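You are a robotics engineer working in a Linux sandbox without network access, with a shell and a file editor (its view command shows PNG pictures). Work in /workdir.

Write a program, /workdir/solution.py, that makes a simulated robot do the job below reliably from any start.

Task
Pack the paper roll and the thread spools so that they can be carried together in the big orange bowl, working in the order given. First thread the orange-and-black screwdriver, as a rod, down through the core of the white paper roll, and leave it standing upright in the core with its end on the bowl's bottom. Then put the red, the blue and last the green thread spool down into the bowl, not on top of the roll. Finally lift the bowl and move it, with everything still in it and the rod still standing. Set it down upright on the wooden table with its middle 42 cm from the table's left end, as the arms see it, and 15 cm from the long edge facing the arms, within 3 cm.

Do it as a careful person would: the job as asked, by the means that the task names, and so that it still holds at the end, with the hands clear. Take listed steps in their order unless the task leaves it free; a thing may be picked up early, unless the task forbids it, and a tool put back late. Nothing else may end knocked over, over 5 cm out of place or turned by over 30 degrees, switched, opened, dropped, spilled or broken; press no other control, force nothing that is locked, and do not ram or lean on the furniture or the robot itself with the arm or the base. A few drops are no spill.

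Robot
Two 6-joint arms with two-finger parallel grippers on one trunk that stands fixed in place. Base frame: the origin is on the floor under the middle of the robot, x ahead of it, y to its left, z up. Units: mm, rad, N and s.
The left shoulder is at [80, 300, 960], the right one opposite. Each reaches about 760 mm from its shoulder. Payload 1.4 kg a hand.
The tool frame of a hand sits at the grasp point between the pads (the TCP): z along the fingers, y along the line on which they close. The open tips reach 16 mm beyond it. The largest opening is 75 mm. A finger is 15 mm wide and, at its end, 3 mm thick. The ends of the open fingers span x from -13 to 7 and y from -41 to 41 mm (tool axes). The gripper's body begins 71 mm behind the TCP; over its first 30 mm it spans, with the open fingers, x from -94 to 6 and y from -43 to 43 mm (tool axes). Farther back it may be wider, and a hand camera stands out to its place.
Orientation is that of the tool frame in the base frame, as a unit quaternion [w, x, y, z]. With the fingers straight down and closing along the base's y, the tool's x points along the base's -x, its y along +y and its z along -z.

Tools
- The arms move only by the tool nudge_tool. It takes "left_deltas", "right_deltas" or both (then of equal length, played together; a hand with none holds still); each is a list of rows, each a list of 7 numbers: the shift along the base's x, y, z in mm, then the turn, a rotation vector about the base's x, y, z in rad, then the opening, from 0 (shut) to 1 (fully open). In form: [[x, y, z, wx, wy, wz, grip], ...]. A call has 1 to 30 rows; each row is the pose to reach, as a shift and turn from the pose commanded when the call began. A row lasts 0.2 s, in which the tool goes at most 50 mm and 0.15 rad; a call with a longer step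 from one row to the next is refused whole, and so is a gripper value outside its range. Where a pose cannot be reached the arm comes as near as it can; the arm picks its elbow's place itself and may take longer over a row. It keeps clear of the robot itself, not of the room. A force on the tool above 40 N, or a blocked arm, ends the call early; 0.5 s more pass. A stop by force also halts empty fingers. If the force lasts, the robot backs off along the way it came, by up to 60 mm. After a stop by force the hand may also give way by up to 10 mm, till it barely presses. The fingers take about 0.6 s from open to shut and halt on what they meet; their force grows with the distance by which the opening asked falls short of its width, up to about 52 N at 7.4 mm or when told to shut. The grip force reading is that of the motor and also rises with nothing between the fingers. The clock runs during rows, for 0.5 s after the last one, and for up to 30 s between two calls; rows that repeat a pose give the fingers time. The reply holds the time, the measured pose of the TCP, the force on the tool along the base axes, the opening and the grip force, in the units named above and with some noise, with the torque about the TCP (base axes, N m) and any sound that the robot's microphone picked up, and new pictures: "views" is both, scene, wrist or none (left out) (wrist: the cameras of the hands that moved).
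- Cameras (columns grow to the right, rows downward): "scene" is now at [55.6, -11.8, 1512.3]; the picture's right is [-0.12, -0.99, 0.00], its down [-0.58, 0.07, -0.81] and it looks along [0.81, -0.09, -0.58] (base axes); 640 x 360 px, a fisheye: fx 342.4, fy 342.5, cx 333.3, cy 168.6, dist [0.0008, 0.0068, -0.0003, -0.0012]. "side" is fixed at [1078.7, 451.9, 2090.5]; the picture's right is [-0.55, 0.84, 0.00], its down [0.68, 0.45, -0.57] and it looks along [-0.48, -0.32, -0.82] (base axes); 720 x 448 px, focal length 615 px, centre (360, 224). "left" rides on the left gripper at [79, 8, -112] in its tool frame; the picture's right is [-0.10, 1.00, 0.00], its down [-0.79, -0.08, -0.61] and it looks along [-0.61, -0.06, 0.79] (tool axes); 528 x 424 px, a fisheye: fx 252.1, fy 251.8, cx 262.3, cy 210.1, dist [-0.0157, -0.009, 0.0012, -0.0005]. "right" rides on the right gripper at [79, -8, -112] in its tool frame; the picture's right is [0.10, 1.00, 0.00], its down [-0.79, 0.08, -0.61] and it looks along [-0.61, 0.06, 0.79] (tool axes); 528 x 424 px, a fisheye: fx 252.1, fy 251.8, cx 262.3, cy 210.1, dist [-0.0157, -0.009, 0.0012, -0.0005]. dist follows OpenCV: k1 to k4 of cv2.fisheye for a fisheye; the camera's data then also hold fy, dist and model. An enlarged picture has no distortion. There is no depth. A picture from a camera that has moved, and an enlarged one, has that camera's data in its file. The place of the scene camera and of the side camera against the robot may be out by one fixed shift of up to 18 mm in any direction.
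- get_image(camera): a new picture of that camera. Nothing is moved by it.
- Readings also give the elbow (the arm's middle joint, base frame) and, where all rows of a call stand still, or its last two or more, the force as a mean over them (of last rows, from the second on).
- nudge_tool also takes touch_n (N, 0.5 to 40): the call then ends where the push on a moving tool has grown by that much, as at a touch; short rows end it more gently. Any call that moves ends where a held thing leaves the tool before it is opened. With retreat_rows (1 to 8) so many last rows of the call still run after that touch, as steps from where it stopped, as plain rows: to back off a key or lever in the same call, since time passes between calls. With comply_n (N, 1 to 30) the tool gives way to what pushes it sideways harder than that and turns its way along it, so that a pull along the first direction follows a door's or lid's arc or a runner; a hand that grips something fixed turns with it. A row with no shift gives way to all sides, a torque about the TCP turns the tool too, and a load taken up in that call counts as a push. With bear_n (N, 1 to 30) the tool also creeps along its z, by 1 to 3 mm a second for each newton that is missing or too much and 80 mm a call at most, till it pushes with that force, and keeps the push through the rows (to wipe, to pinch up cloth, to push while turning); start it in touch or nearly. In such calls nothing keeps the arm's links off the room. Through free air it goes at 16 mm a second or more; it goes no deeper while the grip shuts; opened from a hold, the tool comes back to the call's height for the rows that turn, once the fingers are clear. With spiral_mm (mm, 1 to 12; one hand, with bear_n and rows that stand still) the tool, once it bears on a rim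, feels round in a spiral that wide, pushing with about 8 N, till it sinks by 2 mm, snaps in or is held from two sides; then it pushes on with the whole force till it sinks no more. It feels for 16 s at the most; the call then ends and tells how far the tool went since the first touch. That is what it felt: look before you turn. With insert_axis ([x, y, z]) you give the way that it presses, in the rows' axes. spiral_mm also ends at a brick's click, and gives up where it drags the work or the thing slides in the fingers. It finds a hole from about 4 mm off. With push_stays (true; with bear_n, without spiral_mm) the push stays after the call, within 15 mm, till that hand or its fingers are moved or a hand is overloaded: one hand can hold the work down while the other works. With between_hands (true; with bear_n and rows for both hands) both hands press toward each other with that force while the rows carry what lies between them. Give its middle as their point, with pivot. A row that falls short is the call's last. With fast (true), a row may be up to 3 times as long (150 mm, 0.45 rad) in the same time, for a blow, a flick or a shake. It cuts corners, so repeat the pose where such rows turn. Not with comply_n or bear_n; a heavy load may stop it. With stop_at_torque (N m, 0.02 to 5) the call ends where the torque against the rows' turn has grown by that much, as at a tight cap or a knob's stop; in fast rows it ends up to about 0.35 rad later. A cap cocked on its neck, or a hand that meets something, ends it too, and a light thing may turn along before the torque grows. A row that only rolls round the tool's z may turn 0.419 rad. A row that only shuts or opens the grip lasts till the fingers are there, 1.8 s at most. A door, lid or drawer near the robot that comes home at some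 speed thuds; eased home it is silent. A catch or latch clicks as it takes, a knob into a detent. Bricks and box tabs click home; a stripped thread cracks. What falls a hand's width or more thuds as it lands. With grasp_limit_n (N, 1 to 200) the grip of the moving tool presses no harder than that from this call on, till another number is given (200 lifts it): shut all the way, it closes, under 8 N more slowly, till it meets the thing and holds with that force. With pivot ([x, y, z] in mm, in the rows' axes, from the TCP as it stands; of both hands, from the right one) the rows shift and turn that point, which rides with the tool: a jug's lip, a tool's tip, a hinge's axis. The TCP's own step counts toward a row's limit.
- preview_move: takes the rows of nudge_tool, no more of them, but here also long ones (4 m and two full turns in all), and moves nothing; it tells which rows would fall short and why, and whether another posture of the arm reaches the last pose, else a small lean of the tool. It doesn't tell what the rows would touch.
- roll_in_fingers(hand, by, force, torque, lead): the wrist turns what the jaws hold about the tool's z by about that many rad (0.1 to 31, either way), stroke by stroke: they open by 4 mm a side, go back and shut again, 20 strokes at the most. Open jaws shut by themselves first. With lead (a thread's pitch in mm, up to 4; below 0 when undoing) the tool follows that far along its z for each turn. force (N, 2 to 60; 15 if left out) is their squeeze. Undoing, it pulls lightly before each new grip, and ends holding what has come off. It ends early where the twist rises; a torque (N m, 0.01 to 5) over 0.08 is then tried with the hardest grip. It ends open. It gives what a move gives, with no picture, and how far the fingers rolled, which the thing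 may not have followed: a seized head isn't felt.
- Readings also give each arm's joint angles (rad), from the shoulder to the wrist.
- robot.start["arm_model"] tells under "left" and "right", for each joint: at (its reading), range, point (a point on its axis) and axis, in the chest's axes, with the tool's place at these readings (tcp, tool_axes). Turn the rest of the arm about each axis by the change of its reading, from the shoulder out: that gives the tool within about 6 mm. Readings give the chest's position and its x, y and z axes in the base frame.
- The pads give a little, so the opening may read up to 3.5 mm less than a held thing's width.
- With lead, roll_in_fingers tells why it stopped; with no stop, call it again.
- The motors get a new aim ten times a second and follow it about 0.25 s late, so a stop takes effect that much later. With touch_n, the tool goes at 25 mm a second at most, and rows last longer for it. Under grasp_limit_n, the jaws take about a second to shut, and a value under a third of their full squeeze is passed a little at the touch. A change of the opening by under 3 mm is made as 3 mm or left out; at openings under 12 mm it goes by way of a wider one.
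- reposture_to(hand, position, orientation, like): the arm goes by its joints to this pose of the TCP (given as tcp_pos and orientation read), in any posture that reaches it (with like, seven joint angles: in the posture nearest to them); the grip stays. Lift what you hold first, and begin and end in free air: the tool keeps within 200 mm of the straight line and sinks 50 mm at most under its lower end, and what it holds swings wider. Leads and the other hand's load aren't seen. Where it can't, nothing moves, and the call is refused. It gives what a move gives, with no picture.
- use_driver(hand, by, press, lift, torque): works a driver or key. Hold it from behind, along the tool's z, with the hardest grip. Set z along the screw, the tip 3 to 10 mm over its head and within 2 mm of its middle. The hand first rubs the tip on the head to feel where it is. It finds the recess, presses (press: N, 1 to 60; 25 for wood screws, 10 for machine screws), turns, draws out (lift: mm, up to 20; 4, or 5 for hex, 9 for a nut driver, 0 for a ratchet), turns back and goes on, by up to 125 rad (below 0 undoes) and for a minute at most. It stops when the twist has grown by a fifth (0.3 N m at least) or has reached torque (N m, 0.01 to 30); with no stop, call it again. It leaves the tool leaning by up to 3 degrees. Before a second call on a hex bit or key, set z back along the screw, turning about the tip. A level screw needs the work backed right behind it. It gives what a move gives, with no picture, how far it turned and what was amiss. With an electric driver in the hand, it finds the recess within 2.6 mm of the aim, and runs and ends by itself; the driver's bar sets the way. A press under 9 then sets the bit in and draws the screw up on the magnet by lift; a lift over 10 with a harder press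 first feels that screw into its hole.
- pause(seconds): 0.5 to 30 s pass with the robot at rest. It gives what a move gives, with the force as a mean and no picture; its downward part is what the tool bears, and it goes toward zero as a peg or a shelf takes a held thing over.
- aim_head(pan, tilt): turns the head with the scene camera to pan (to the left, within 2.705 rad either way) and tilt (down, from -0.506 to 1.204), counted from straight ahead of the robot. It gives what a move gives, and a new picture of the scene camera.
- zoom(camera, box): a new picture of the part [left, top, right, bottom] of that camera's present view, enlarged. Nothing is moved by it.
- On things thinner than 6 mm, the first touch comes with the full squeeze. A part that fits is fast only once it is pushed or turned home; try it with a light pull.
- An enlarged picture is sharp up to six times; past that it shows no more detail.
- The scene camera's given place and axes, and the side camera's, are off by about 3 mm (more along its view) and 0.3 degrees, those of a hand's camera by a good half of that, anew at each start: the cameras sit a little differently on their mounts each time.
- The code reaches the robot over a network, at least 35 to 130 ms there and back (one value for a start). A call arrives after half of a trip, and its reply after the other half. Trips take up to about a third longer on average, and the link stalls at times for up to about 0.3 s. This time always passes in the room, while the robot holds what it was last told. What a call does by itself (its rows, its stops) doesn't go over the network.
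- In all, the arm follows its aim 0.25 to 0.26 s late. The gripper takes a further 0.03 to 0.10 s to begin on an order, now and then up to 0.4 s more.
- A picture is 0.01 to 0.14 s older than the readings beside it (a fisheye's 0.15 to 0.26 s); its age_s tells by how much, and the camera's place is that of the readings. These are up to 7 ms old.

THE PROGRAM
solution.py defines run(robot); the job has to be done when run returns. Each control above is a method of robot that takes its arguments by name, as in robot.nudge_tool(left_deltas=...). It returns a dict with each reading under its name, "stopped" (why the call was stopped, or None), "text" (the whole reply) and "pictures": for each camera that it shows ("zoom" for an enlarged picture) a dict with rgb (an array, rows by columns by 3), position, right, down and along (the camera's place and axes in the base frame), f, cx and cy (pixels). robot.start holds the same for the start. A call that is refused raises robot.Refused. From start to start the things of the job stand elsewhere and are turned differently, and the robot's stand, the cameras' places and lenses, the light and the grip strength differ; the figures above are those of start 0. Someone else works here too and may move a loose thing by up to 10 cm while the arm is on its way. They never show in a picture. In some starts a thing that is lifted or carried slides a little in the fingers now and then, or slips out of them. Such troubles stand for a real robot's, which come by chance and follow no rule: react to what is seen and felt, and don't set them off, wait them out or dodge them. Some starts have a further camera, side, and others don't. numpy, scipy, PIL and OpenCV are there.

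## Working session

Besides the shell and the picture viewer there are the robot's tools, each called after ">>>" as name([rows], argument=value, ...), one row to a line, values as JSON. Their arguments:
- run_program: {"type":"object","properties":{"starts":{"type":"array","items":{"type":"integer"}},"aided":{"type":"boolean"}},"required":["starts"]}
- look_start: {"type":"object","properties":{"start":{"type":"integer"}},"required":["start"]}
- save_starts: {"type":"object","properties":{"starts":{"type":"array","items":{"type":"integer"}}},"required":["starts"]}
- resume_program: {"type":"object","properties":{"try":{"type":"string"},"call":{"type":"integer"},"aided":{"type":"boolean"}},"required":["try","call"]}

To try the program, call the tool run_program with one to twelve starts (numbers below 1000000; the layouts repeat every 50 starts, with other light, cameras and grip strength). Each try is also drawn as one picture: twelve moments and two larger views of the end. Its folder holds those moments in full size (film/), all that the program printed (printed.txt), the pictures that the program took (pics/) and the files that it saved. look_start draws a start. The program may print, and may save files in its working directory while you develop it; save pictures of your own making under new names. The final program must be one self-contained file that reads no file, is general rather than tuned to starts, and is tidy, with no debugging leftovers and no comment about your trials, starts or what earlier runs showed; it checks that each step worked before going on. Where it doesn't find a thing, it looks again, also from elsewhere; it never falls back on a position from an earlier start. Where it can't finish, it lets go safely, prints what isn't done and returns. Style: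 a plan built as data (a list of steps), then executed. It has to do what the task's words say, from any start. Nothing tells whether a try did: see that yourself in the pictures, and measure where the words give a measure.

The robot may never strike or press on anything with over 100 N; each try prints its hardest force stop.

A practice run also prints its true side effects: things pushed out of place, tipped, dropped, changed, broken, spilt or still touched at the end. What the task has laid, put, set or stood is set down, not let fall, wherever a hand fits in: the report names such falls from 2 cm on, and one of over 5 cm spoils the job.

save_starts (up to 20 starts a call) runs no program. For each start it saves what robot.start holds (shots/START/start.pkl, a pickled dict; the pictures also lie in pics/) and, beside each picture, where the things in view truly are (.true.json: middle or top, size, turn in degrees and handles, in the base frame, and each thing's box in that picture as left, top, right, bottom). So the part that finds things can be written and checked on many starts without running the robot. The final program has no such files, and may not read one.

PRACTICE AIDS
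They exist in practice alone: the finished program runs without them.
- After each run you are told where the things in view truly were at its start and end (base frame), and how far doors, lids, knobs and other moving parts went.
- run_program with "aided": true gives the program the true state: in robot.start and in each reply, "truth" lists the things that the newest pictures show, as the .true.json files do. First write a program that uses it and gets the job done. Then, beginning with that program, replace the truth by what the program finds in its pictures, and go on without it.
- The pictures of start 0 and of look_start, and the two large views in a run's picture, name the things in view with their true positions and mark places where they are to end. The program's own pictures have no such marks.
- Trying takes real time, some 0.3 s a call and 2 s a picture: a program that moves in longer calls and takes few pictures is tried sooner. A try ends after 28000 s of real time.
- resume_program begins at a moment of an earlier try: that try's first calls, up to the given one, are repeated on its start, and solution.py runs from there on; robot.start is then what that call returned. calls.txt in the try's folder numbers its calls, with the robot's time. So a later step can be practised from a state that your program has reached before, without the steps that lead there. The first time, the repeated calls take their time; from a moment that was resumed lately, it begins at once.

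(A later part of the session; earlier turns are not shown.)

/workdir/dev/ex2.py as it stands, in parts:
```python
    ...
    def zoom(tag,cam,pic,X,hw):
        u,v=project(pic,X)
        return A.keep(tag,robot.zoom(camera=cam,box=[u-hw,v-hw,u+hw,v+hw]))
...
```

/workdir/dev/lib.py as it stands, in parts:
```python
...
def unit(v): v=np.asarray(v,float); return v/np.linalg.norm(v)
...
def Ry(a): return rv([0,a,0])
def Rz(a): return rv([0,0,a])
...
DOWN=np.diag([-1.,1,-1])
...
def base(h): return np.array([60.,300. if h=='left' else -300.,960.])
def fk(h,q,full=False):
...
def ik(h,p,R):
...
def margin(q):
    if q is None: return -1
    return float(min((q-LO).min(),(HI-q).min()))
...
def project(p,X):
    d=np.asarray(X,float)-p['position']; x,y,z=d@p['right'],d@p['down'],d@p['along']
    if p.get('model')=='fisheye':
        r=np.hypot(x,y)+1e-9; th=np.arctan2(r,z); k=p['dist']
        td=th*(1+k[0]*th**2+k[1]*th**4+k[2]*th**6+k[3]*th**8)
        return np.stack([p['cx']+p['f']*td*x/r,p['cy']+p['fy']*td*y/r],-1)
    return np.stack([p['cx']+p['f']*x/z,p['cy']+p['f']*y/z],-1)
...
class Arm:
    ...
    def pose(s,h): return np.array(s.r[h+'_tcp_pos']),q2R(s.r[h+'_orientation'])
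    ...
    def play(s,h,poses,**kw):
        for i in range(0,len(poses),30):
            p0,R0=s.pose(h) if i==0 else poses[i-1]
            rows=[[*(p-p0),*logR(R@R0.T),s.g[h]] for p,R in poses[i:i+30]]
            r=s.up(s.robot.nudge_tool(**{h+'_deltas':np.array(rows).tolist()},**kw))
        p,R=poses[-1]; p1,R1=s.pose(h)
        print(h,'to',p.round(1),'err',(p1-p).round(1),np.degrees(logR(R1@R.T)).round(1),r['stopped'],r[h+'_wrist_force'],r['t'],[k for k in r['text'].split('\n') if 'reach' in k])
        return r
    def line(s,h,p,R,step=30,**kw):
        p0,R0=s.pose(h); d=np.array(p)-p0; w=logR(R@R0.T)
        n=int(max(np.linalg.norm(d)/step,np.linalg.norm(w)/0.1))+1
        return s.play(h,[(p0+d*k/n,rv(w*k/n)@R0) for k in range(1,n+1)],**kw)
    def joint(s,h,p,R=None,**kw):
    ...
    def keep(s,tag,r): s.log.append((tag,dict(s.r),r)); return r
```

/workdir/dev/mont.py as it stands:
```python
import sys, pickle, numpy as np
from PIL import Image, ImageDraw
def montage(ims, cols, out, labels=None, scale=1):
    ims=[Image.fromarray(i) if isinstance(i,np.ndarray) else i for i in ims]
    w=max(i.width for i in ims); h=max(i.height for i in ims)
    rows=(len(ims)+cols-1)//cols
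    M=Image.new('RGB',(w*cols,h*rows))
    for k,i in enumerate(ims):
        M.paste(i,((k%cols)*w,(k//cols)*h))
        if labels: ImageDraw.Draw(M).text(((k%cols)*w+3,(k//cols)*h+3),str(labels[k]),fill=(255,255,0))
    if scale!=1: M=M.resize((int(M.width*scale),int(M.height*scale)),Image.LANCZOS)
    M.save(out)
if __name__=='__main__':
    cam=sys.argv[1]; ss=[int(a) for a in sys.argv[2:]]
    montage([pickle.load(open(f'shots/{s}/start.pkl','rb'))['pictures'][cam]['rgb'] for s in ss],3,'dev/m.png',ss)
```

>>> run_program(starts=[1], aided=true)

```text
start 1: the program crashed; ended at 40 s after 31 calls; force stops 0; side effects: none; picture: runs/004_start1/film.png
truly, at the start (base frame, mm): cross screwdriver middle [552.0, -313.0, 915.0], turned 170.0 degrees; mixbowl top [611.0, -100.0, 907.0], turned 90.0 degrees; red thread spool middle [661.0, 257.0, 922.0], turned -95.0 degrees; plastic bowl middle [611.0, -100.0, 951.0], turned 90.0 degrees; blue thread spool middle [504.0, 59.0, 922.0], turned -5.0 degrees; green thread spool middle [441.0, 236.0, 922.0], turned -124.0 degrees; table edge top [535.0, -500.0, 900.0], turned 90.0 degrees; toilet roll middle [611.0, -100.0, 956.0], turned 90.0 degrees
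truly, at the end (base frame, mm): cross screwdriver middle [552.0, -313.0, 915.0], turned 170.0 degrees; red thread spool middle [661.0, 257.0, 922.0], turned -95.0 degrees; plastic bowl middle [611.0, -100.0, 951.0], turned 90.0 degrees; blue thread spool middle [504.0, 59.0, 922.0], turned -5.0 degrees; green thread spool middle [441.0, 236.0, 922.0], turned -124.0 degrees; table edge top [535.0, -500.0, 900.0], turned 90.0 degrees; toilet roll middle [611.0, -100.0, 956.0], turned 90.0 degrees; green mug middle [815.0, -398.0, 945.0], turned -110.0 degrees; bean cup middle [820.0, -210.0, 935.0], turned 90.0 degrees; whole milk bottle middle [801.0, -530.0, 994.0], turned -90.0 degrees; lid middle [801.0, -530.0, 1083.0], turned -90.0 degrees; lettuce leaf middle [811.0, -40.0, 915.0], turned 86.0 degrees
left to [ 307.6  298.  1020. ] err [-1.2  0.2 -2.9] [ 0.1  0.5 -0.2] None [-3.0, -0.4, -3.0] 1.6 []
left to [ 246.   534.4 1060. ] err [ 0.2  0.2 -1.5] [-0.2  0.2 -0.2] None [-2.0, -2.2, -4.8] 4.1 []
right to [ 308.7 -300.1 1020. ] err [-1.4  0.2 -3.8] [-0.   0.3  0. ] None [-5.0, 0.1, -4.3] 5.7 []
right to [ 246.  -534.4 1060. ] err [-0.7  1.1  0.4] [0.4 0.4 0.7] None [2.4, -1.9, 1.7] 8.0 []
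left to [ 400.   60. 1150.] err [ 0.7 -1.4  4.5] [-0.9  0.1  0.4] None [4.4, -2.7, 3.1] 13.5 []
left to [ 420.   30. 1150.] err [0.3 3.  4.3] [-0.2  0.3 -0.5] None [0.3, 0.6, 2.6] 16.9 []
left to [ 380.   20. 1150.] err [-3.1 -3.2 -3.6] [-0.  -0.8 -0.3] None [-4.1, 0.9, -3.4] 21.9 []
left to [ 380.   20. 1150.] err [1.1 1.2 0.2] [-0.1 -0.2  0. ] None [-0.7, -0.5, 1.7] 22.8 []
left to [ 380.   20. 1150.] err [ 4.   0.  -1.8] [0.1 1.  0. ] None [2.6, -1.3, 2.2] 26.2 []
left to [ 380.   20. 1150.] err [-0.2  0.5  1. ] [-0.  -0.4  0.1] None [4.9, -2.2, 1.1] 27.0 []
left to [ 380.   20. 1150.] err [-0.3  0.2  0.3] [-0.  -0.3 -0.2] None [2.8, -1.4, 1.7] 28.4 []
left to [ 380.   20. 1150.] err [-0.5 -0.2  0. ] [-0.  -0.  -0.1] None [-0.5, -0.1, 0.8] 29.1 []
left to [ 246.   534.4 1060. ] err [ 0.3 -2.3 -1.2] [ 0.1 -0.  -0.4] None [-1.7, -2.3, -3.3] 35.0 []
right to [ 461. -290. 1045.] err [ 0.9 -1.8  4.5] [ 0.6 -0.  -0.7] None [2.7, -4.2, 2.4] 39.1 []
right to [ 461. -290. 1020.] err [-0.9  0.4  1.7] [ 0.1 -0.1 -0.1] None [0.9, -1.4, 3.7] 39.9 []
Traceback (most recent call last):
  File "solution.py", line 131, in run
    zoom(tag+'z','right',r['pictures']['right'],c,110)
    ~~~~^^^^^^^^^^^^^^^^^^^^^^^^^^^^^^^^^^^^^^^^^^^^^^
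  File "solution.py", line 101, in zoom
    return A.keep(tag,robot.zoom(camera=cam,box=[u-hw,v-hw,u+hw,v+hw]))
                      ~~~~~~~~~~^^^^^^^^^^^^^^^^^^^^^^^^^^^^^^^^^^^^^^
Refused: -23.632330909331245 is not a number from 0 to 424
```

```bash
cd /workdir; ls runs/004_start1/pics | grep png | tr '\n' ' '; python3 -c "
import sys,glob; sys.path.insert(0,'dev')
from mont import *
f=sorted(glob.glob('runs/004_start1/pics/*zoom.png')); print(f)
montage([Image.open(f[i]) for i in (0,1,5,6,7,8)],3,'dev/m.png',scale=0.9)"
```

```text
000_left.png 000_right.png 000_scene.png 000_side.png 006_scene.png 007_zoom.png 008_zoom.png 009_zoom.png 010_zoom.png 011_zoom.png 015_scene.png 016_zoom.png 020_zoom.png 021_left.png 025_zoom.png 026_left.png 029_zoom.png 030_left.png 035_right.png ['runs/004_start1/pics/007_zoom.png', 'runs/004_start1/pics/008_zoom.png', 'runs/004_start1/pics/009_zoom.png', 'runs/004_start1/pics/010_zoom.png', 'runs/004_start1/pics/011_zoom.png', 'runs/004_start1/pics/016_zoom.png', 'runs/004_start1/pics/020_zoom.png', 'runs/004_start1/pics/025_zoom.png', 'runs/004_start1/pics/029_zoom.png']
```

View /workdir/dev/m.png

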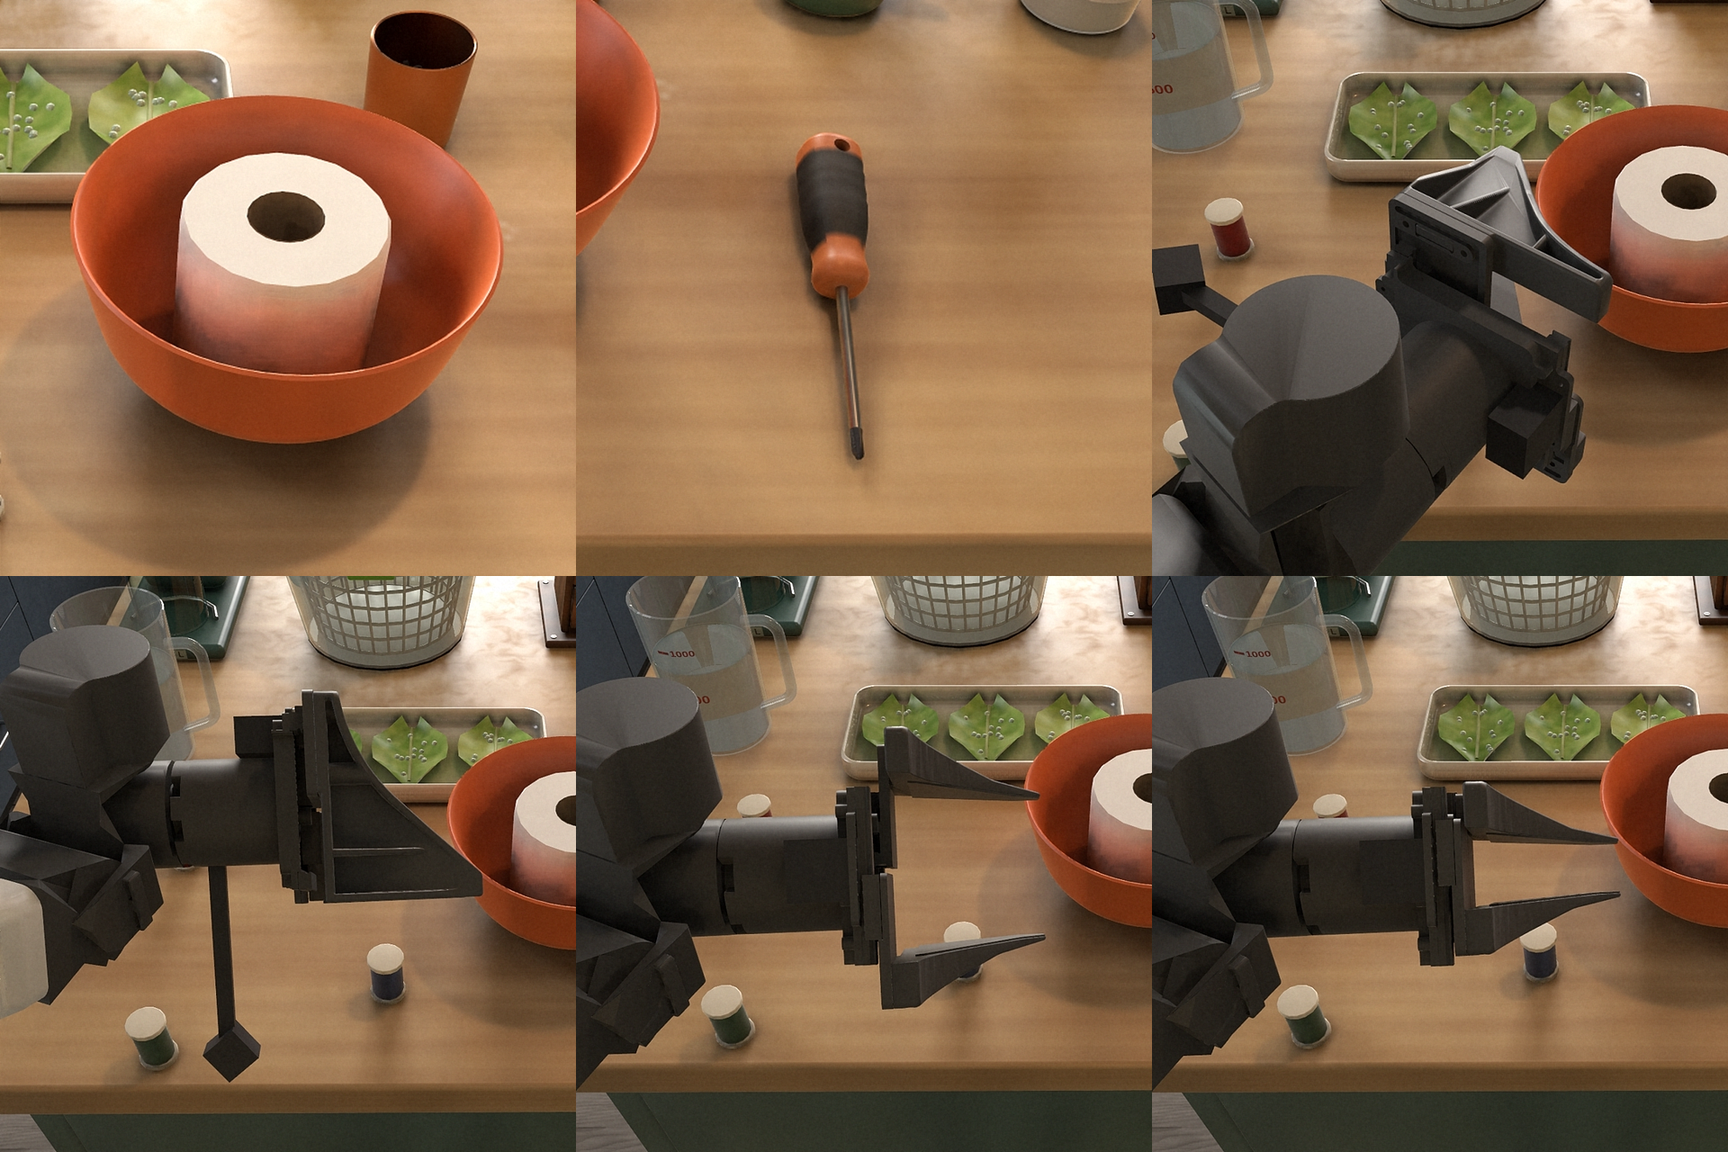

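```bash
cd /workdir; cat runs/004_start1/pics/020_zoom.json; echo; cat > dev/util.py <<'E'
import sys,json,glob,pickle,cv2; sys.path.insert(0,'/workdir/dev')
from lib import *
from mont import *
def load(path):
    p=json.load(open(path.replace('.png','.json')))
    for k in('position','right','down','along','dist'):
        if k in p: p[k]=np.array(p[k],float)
    p['rgb']=np.array(Image.open(path).convert('RGB')); return p
def rect(p,o,ex,ey,xr,yr,s,grid=10):
    xs=np.arange(xr[0],xr[1],1/s); ys=np.arange(yr[0],yr[1],1/s)
    X=np.asarray(o,float)+xs[None,:,None]*np.asarray(ex,float)+ys[:,None,None]*np.asarray(ey,float)
    uv=project(p,X).astype(np.float32)-0.5
    im=cv2.remap(p['rgb'],uv[...,0],uv[...,1],cv2.INTER_LINEAR)
    if grid:
        im=(255*(im/255.)**0.6).astype(np.uint8); ov=im.copy()
        for x in range(int(np.ceil(xr[0]/grid))*grid,xr[1],grid):
            cv2.line(ov,(int((x-xr[0])*s),0),(int((x-xr[0])*s),9999),(0,255,255) if x%50 else (255,255,0),1)
        for y in range(int(np.ceil(yr[0]/grid))*grid,yr[1],grid):
            cv2.line(ov,(0,int((y-yr[0])*s)),(9999,int((y-yr[0])*s)),(0,255,255) if y%50 else (255,255,0),1)
        im=cv2.addWeighted(im,.7,ov,.3,0)
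        for x in range(int(np.ceil(xr[0]/50))*50,xr[1],50): cv2.putText(im,str(x),(int((x-xr[0])*s),12),0,.45,(255,255,255))
        for y in range(int(np.ceil(yr[0]/50))*50,yr[1],50): cv2.putText(im,str(y),(0,int((y-yr[0])*s)),0,.45,(255,255,255))
    return im
E
cat > dev/t.py <<'E'
from util import *
pic=load('runs/004_start1/pics/006_scene.png')
P=np.array([380,20,1150.]); v=unit(P-pic['position']); z=unit(np.cross(v,[0,0,1])); R=np.column_stack([np.cross(v,z),v,z])
if margin(ik('left',P,R))<0: R=R@Rz(np.pi)
print(R)
a=rect(load('runs/004_start1/pics/020_zoom.png'),P-37*v,R[:,2],R[:,0],(-200,40),(-120,110),3)
b=rect(load('runs/004_start1/pics/029_zoom.png'),P,R[:,2],R[:,0],(-200,40),(-120,110),3)
montage([a,b],2,'dev/m.png')
E
python3 dev/t.py
```

```text
{"position": [44.1, -0.2, 1490.5], "right": [-0.0023, -1.0, 0.0], "down": [-0.7504, 0.0017, -0.6609], "along": [0.6609, -0.0015, -0.7504], "f": 979.8, "cx": 512.4, "cy": 402.6, "age_s": 0.219}
[[-0.71  0.7   0.06]
 [-0.04  0.04 -1.  ]
 [-0.7  -0.71  0.  ]]
```

View /workdir/dev/m.png

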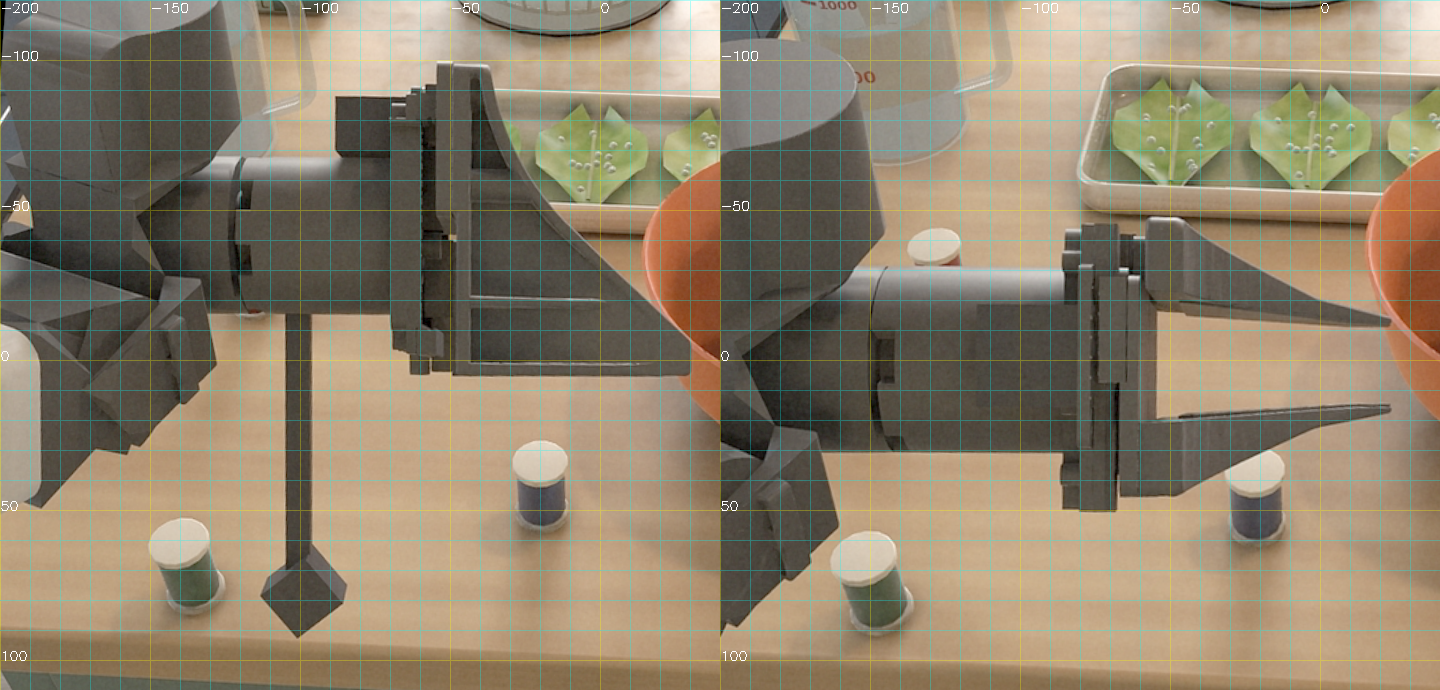

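```bash
cd /workdir; cat > dev/t.py <<'E'
from util import *
p=load('runs/004_start1/pics/035_right.png')
b=np.array([611,-100,900.]); v=unit((b-p['position'])*[1,1,0]); print(p['position'])
a=rect(p,b,np.cross(v,[0,0,1]),[0,0,-1],(-150,150),(-160,40),2.2)
montage([p['rgb'],a],2,'dev/m.png')
E
python3 dev/t.py
```

```text
[ 388.7 -391.8  962.8]
```

View /workdir/dev/m.png

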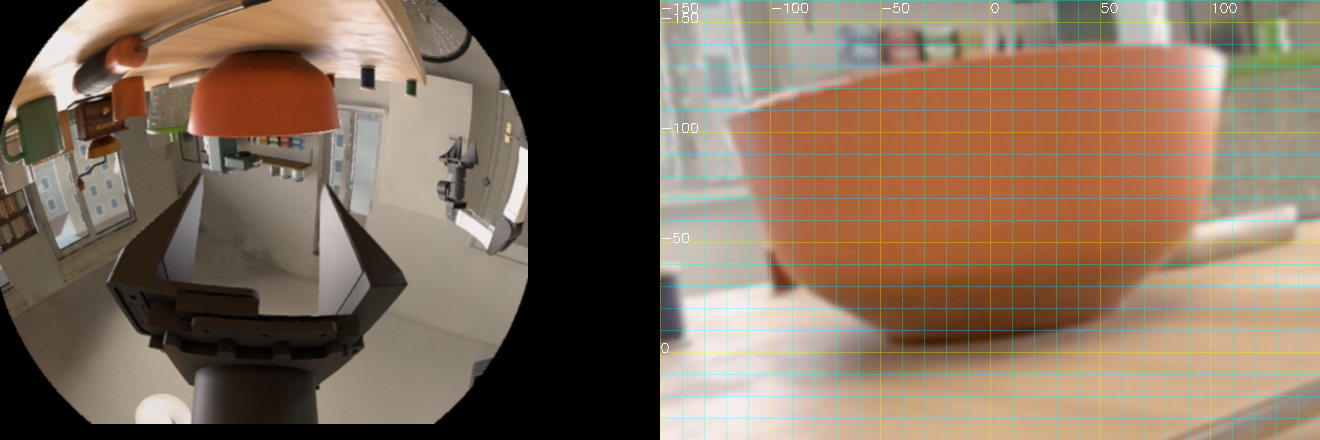

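```bash
cd /workdir; cat > dev/t.py <<'E'
from util import *
def truth(s):
    T={}
    for f in glob.glob(f'shots/{s}/pics/*.true.json'):
        for t in json.load(open(f))['things']: T[t['name']]=t
    return T
ims=[]
for s in range(40):
    st=pickle.load(open(f'shots/{s}/start.pkl','rb')); T=truth(s); p=st['pictures']['scene']
    b=np.array(T['plastic bowl']['centre']); u,v=project(p,b).astype(int)
    im=cv2.copyMakeBorder(p['rgb'],100,100,200,200,0)[v+100-60:v+100+70,u+200-150:u+200+130]
    ims.append(im)
montage(ims,6,'dev/m.png',list(range(40)))
for s in range(0,40,4):
    st=pickle.load(open(f'shots/{s}/start.pkl','rb'))
    print(s,[(c,p['f'],p['cx'],p['cy'],p['rgb'].shape) for c,p in st['pictures'].items()])
E
python3 dev/t.py
```

```text
0 [('scene', 342.4, 333.3, 168.6, (360, 640, 3)), ('right', 252.1, 262.3, 210.1, (424, 528, 3)), ('left', 252.1, 262.3, 210.1, (424, 528, 3)), ('side', 615.4, 360.0, 224.0, (448, 720, 3))]
4 [('scene', 342.4, 333.3, 168.6, (360, 640, 3)), ('right', 252.1, 262.3, 210.1, (424, 528, 3)), ('left', 252.1, 262.3, 210.1, (424, 528, 3)), ('side', 511.8, 360.0, 224.0, (448, 720, 3))]
8 [('scene', 342.4, 333.3, 168.6, (360, 640, 3)), ('right', 252.1, 262.3, 210.1, (424, 528, 3)), ('left', 252.1, 262.3, 210.1, (424, 528, 3)), ('side', 524.3, 360.0, 224.0, (448, 720, 3))]
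12 [('scene', 342.4, 333.3, 168.6, (360, 640, 3)), ('right', 252.1, 262.3, 210.1, (424, 528, 3)), ('left', 252.1, 262.3, 210.1, (424, 528, 3)), ('side', 510.3, 360.0, 224.0, (448, 720, 3))]
16 [('scene', 342.4, 333.3, 168.6, (360, 640, 3)), ('right', 252.1, 262.3, 210.1, (424, 528, 3)), ('left', 252.1, 262.3, 210.1, (424, 528, 3)), ('side', 570.7, 360.0, 224.0, (448, 720, 3))]
20 [('scene', 342.4, 333.3, 168.6, (360, 640, 3)), ('right', 252.1, 262.3, 210.1, (424, 528, 3)), ('left', 252.1, 262.3, 210.1, (424, 528, 3)), ('side', 596.6, 360.0, 224.0, (448, 720, 3))]
24 [('scene', 342.4, 333.3, 168.6, (360, 640, 3)), ('right', 252.1, 262.3, 210.1, (424, 528, 3)), ('left', 252.1, 262.3, 210.1, (424, 528, 3)), ('side', 413.4, 360.0, 224.0, (448, 720, 3))]
28 [('scene', 342.4, 333.3, 168.6, (360, 640, 3)), ('right', 252.1, 262.3, 210.1, (424, 528, 3)), ('left', 252.1, 262.3, 210.1, (424, 528, 3)), ('side', 439.8, 360.0, 224.0, (448, 720, 3))]
32 [('scene', 342.4, 333.3, 168.6, (360, 640, 3)), ('right', 252.1, 262.3, 210.1, (424, 528, 3)), ('left', 252.1, 262.3, 210.1, (424, 528, 3)), ('side', 458.7, 360.0, 224.0, (448, 720, 3))]
36 [('scene', 342.4, 333.3, 168.6, (360, 640, 3)), ('right', 252.1, 262.3, 210.1, (424, 528, 3)), ('left', 252.1, 262.3, 210.1, (424, 528, 3)), ('side', 406.8, 360.0, 224.0, (448, 720, 3))]
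```

View /workdir/dev/m.png

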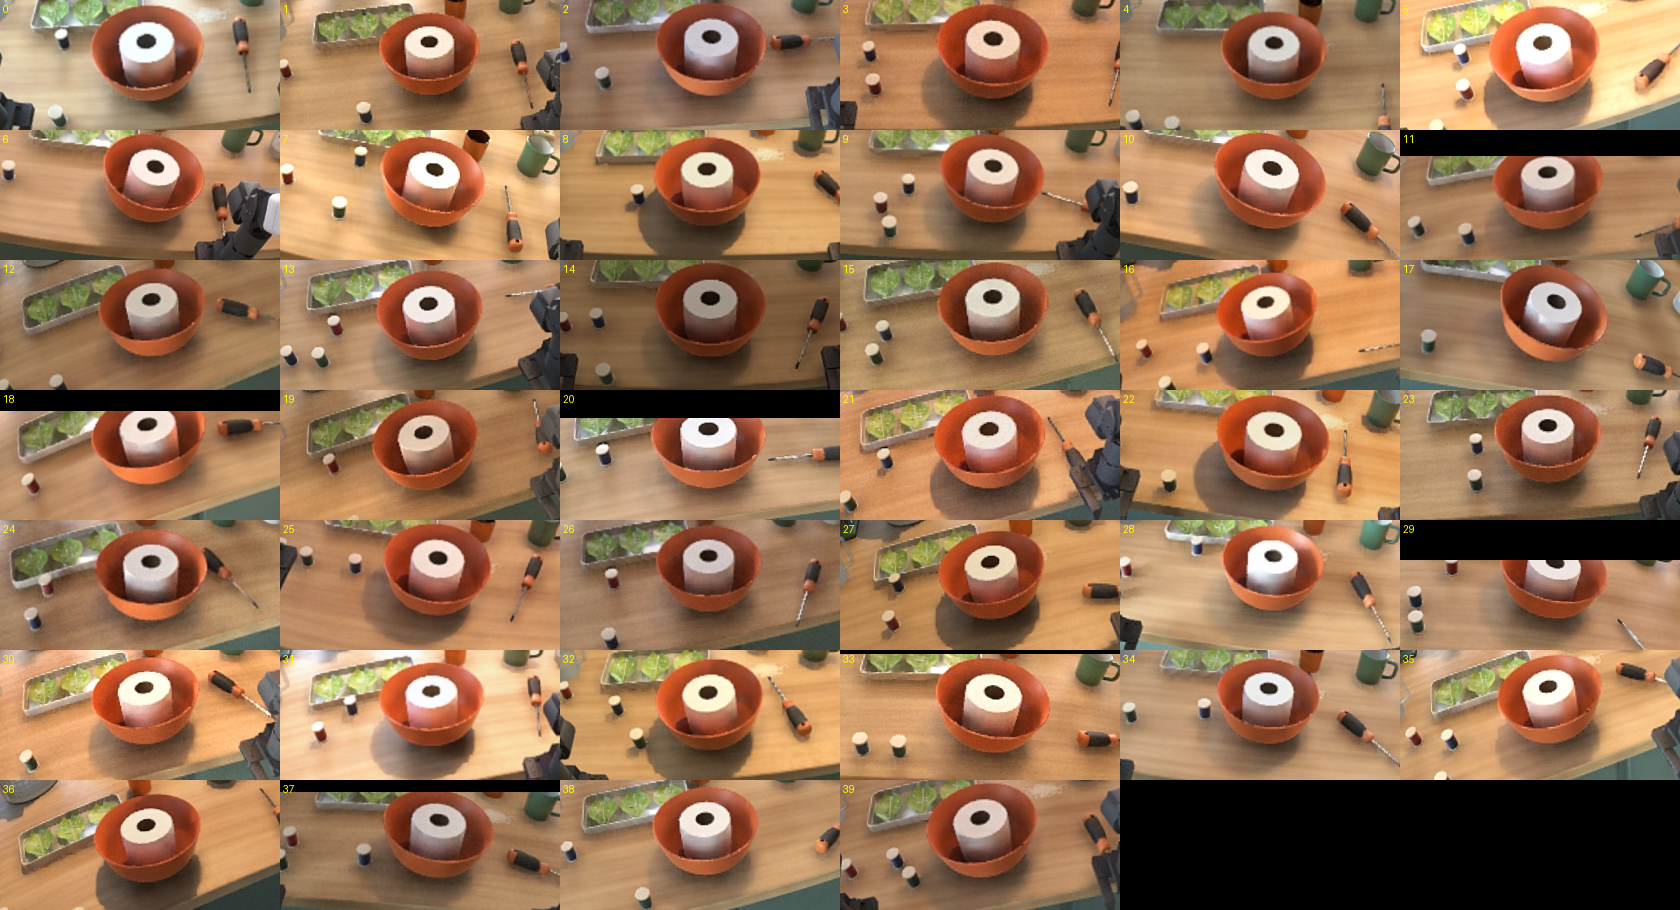

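```bash
cd /workdir; cat > dev/ex3.py <<'E'
import pickle
CAM=np.array([79.,0,-112])
def run(robot):
    A=Arm(robot); rng=np.random.default_rng(1)
    for h,s in(('left',1),('right',-1)):
        p,R=A.pose(h)
        A.line(h,[p[0],p[1],1020],R)
        A.joint(h,[s*0.9,0,1.5,1.3,0,0])
    r=A.keep('head',robot.aim_head(pan=0,tilt=0.9))
    T={t['name']:t for t in r['truth']}
    pic=r['pictures']['scene']
    def zoom(tag,cam,pic,X,hw):
        u,v=project(pic,X); H,W=pic['rgb'].shape[:2]
        u=np.clip(u,hw,W-hw); v=np.clip(v,hw,H-hw)
        return A.keep(tag,robot.zoom(camera=cam,box=[u-hw,v-hw,u+hw,v+hw]))
    for n,hw in (('plastic bowl',75),('cross screwdriver',65),('red thread spool',30),('blue thread spool',30),('green thread spool',30)):
        zoom(n,'scene',pic,T[n]['centre'],hw)
    for tag,X in (('L',[500,300,900]),('M',[500,0,900]),('R',[500,-330,900])): zoom(tag,'scene',pic,X,125)
    b=np.array(T['plastic bowl']['centre']); top=np.array([b[0],b[1],1005])
    for h,s in(('left',1),('right',-1)):
        k=0
        az0=np.arctan2(*(top-base(h))[1::-1])
        while k<9:
            az=az0+rng.uniform(-1,1); al=rng.uniform(0.3,1.2); roll=rng.uniform(-1.8,1.8)
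            R=Rz(az)@Ry(-al)@DOWN@Rz(roll)
            cam=top-R@[-np.sin(0.25),0,np.cos(0.25)]*rng.uniform(260,380)
            P=cam-R@CAM
            q=ik(h,P,R)
            if margin(q)<0.1 or P[2]<1070 or cam[2]<1070 or P[0]<300 or q[1]<-0.5: continue
            q0=A.q(h)
            if any(min((lambda p,R:(p[2],(p+R@CAM)[2]))(*fk(h,q0+(q-q0)*t)))<1040 for t in np.linspace(0.1,1,10)): continue
            A.joint(h,q); A.keep('cal',robot.get_image(camera=h)); k+=1
        A.joint(h,[s*0.2,0.1,1.3,1.1,0,0])
        for n in (['red thread spool','blue thread spool','green thread spool'] if h=='left' else ['cross screwdriver']):
            X=np.array(T[n].get('handles',[T[n]['centre']])[0]); az=np.arctan2(*(X-base(h))[1::-1])
            R=Rz(az)@Ry(-0.7)@DOWN
            for d in (130,60):
                P=X-R[:,2]*d+[0,0,25]
                if margin(ik(h,P,R))<0.02 or np.hypot(*(P-b)[:2])<190: continue
                A.joint(h,P+[0,0,d*0.3],R) if d==130 and margin(ik(h,P+[0,0,d*0.3],R))>0 else None
                A.line(h,P,R); r=A.keep('hover '+n,robot.get_image(camera=h))
                zoom('hoverz '+n,h,r['pictures'][h],X,90)
            A.line(h,A.pose(h)[0]+[-30,0,70],R)
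        A.joint(h,[s*0.9,0,1.5,1.3,0,0])
    pickle.dump((T,A.log),open('log.pkl','wb'))
E
sed -i "s/        print(h,'to'/        if r['stopped'] or 'reach' in r['text']: print(h,'to'/" dev/lib.py; cat dev/lib.py dev/ex3.py > solution.py
```

```text
(no output)
```

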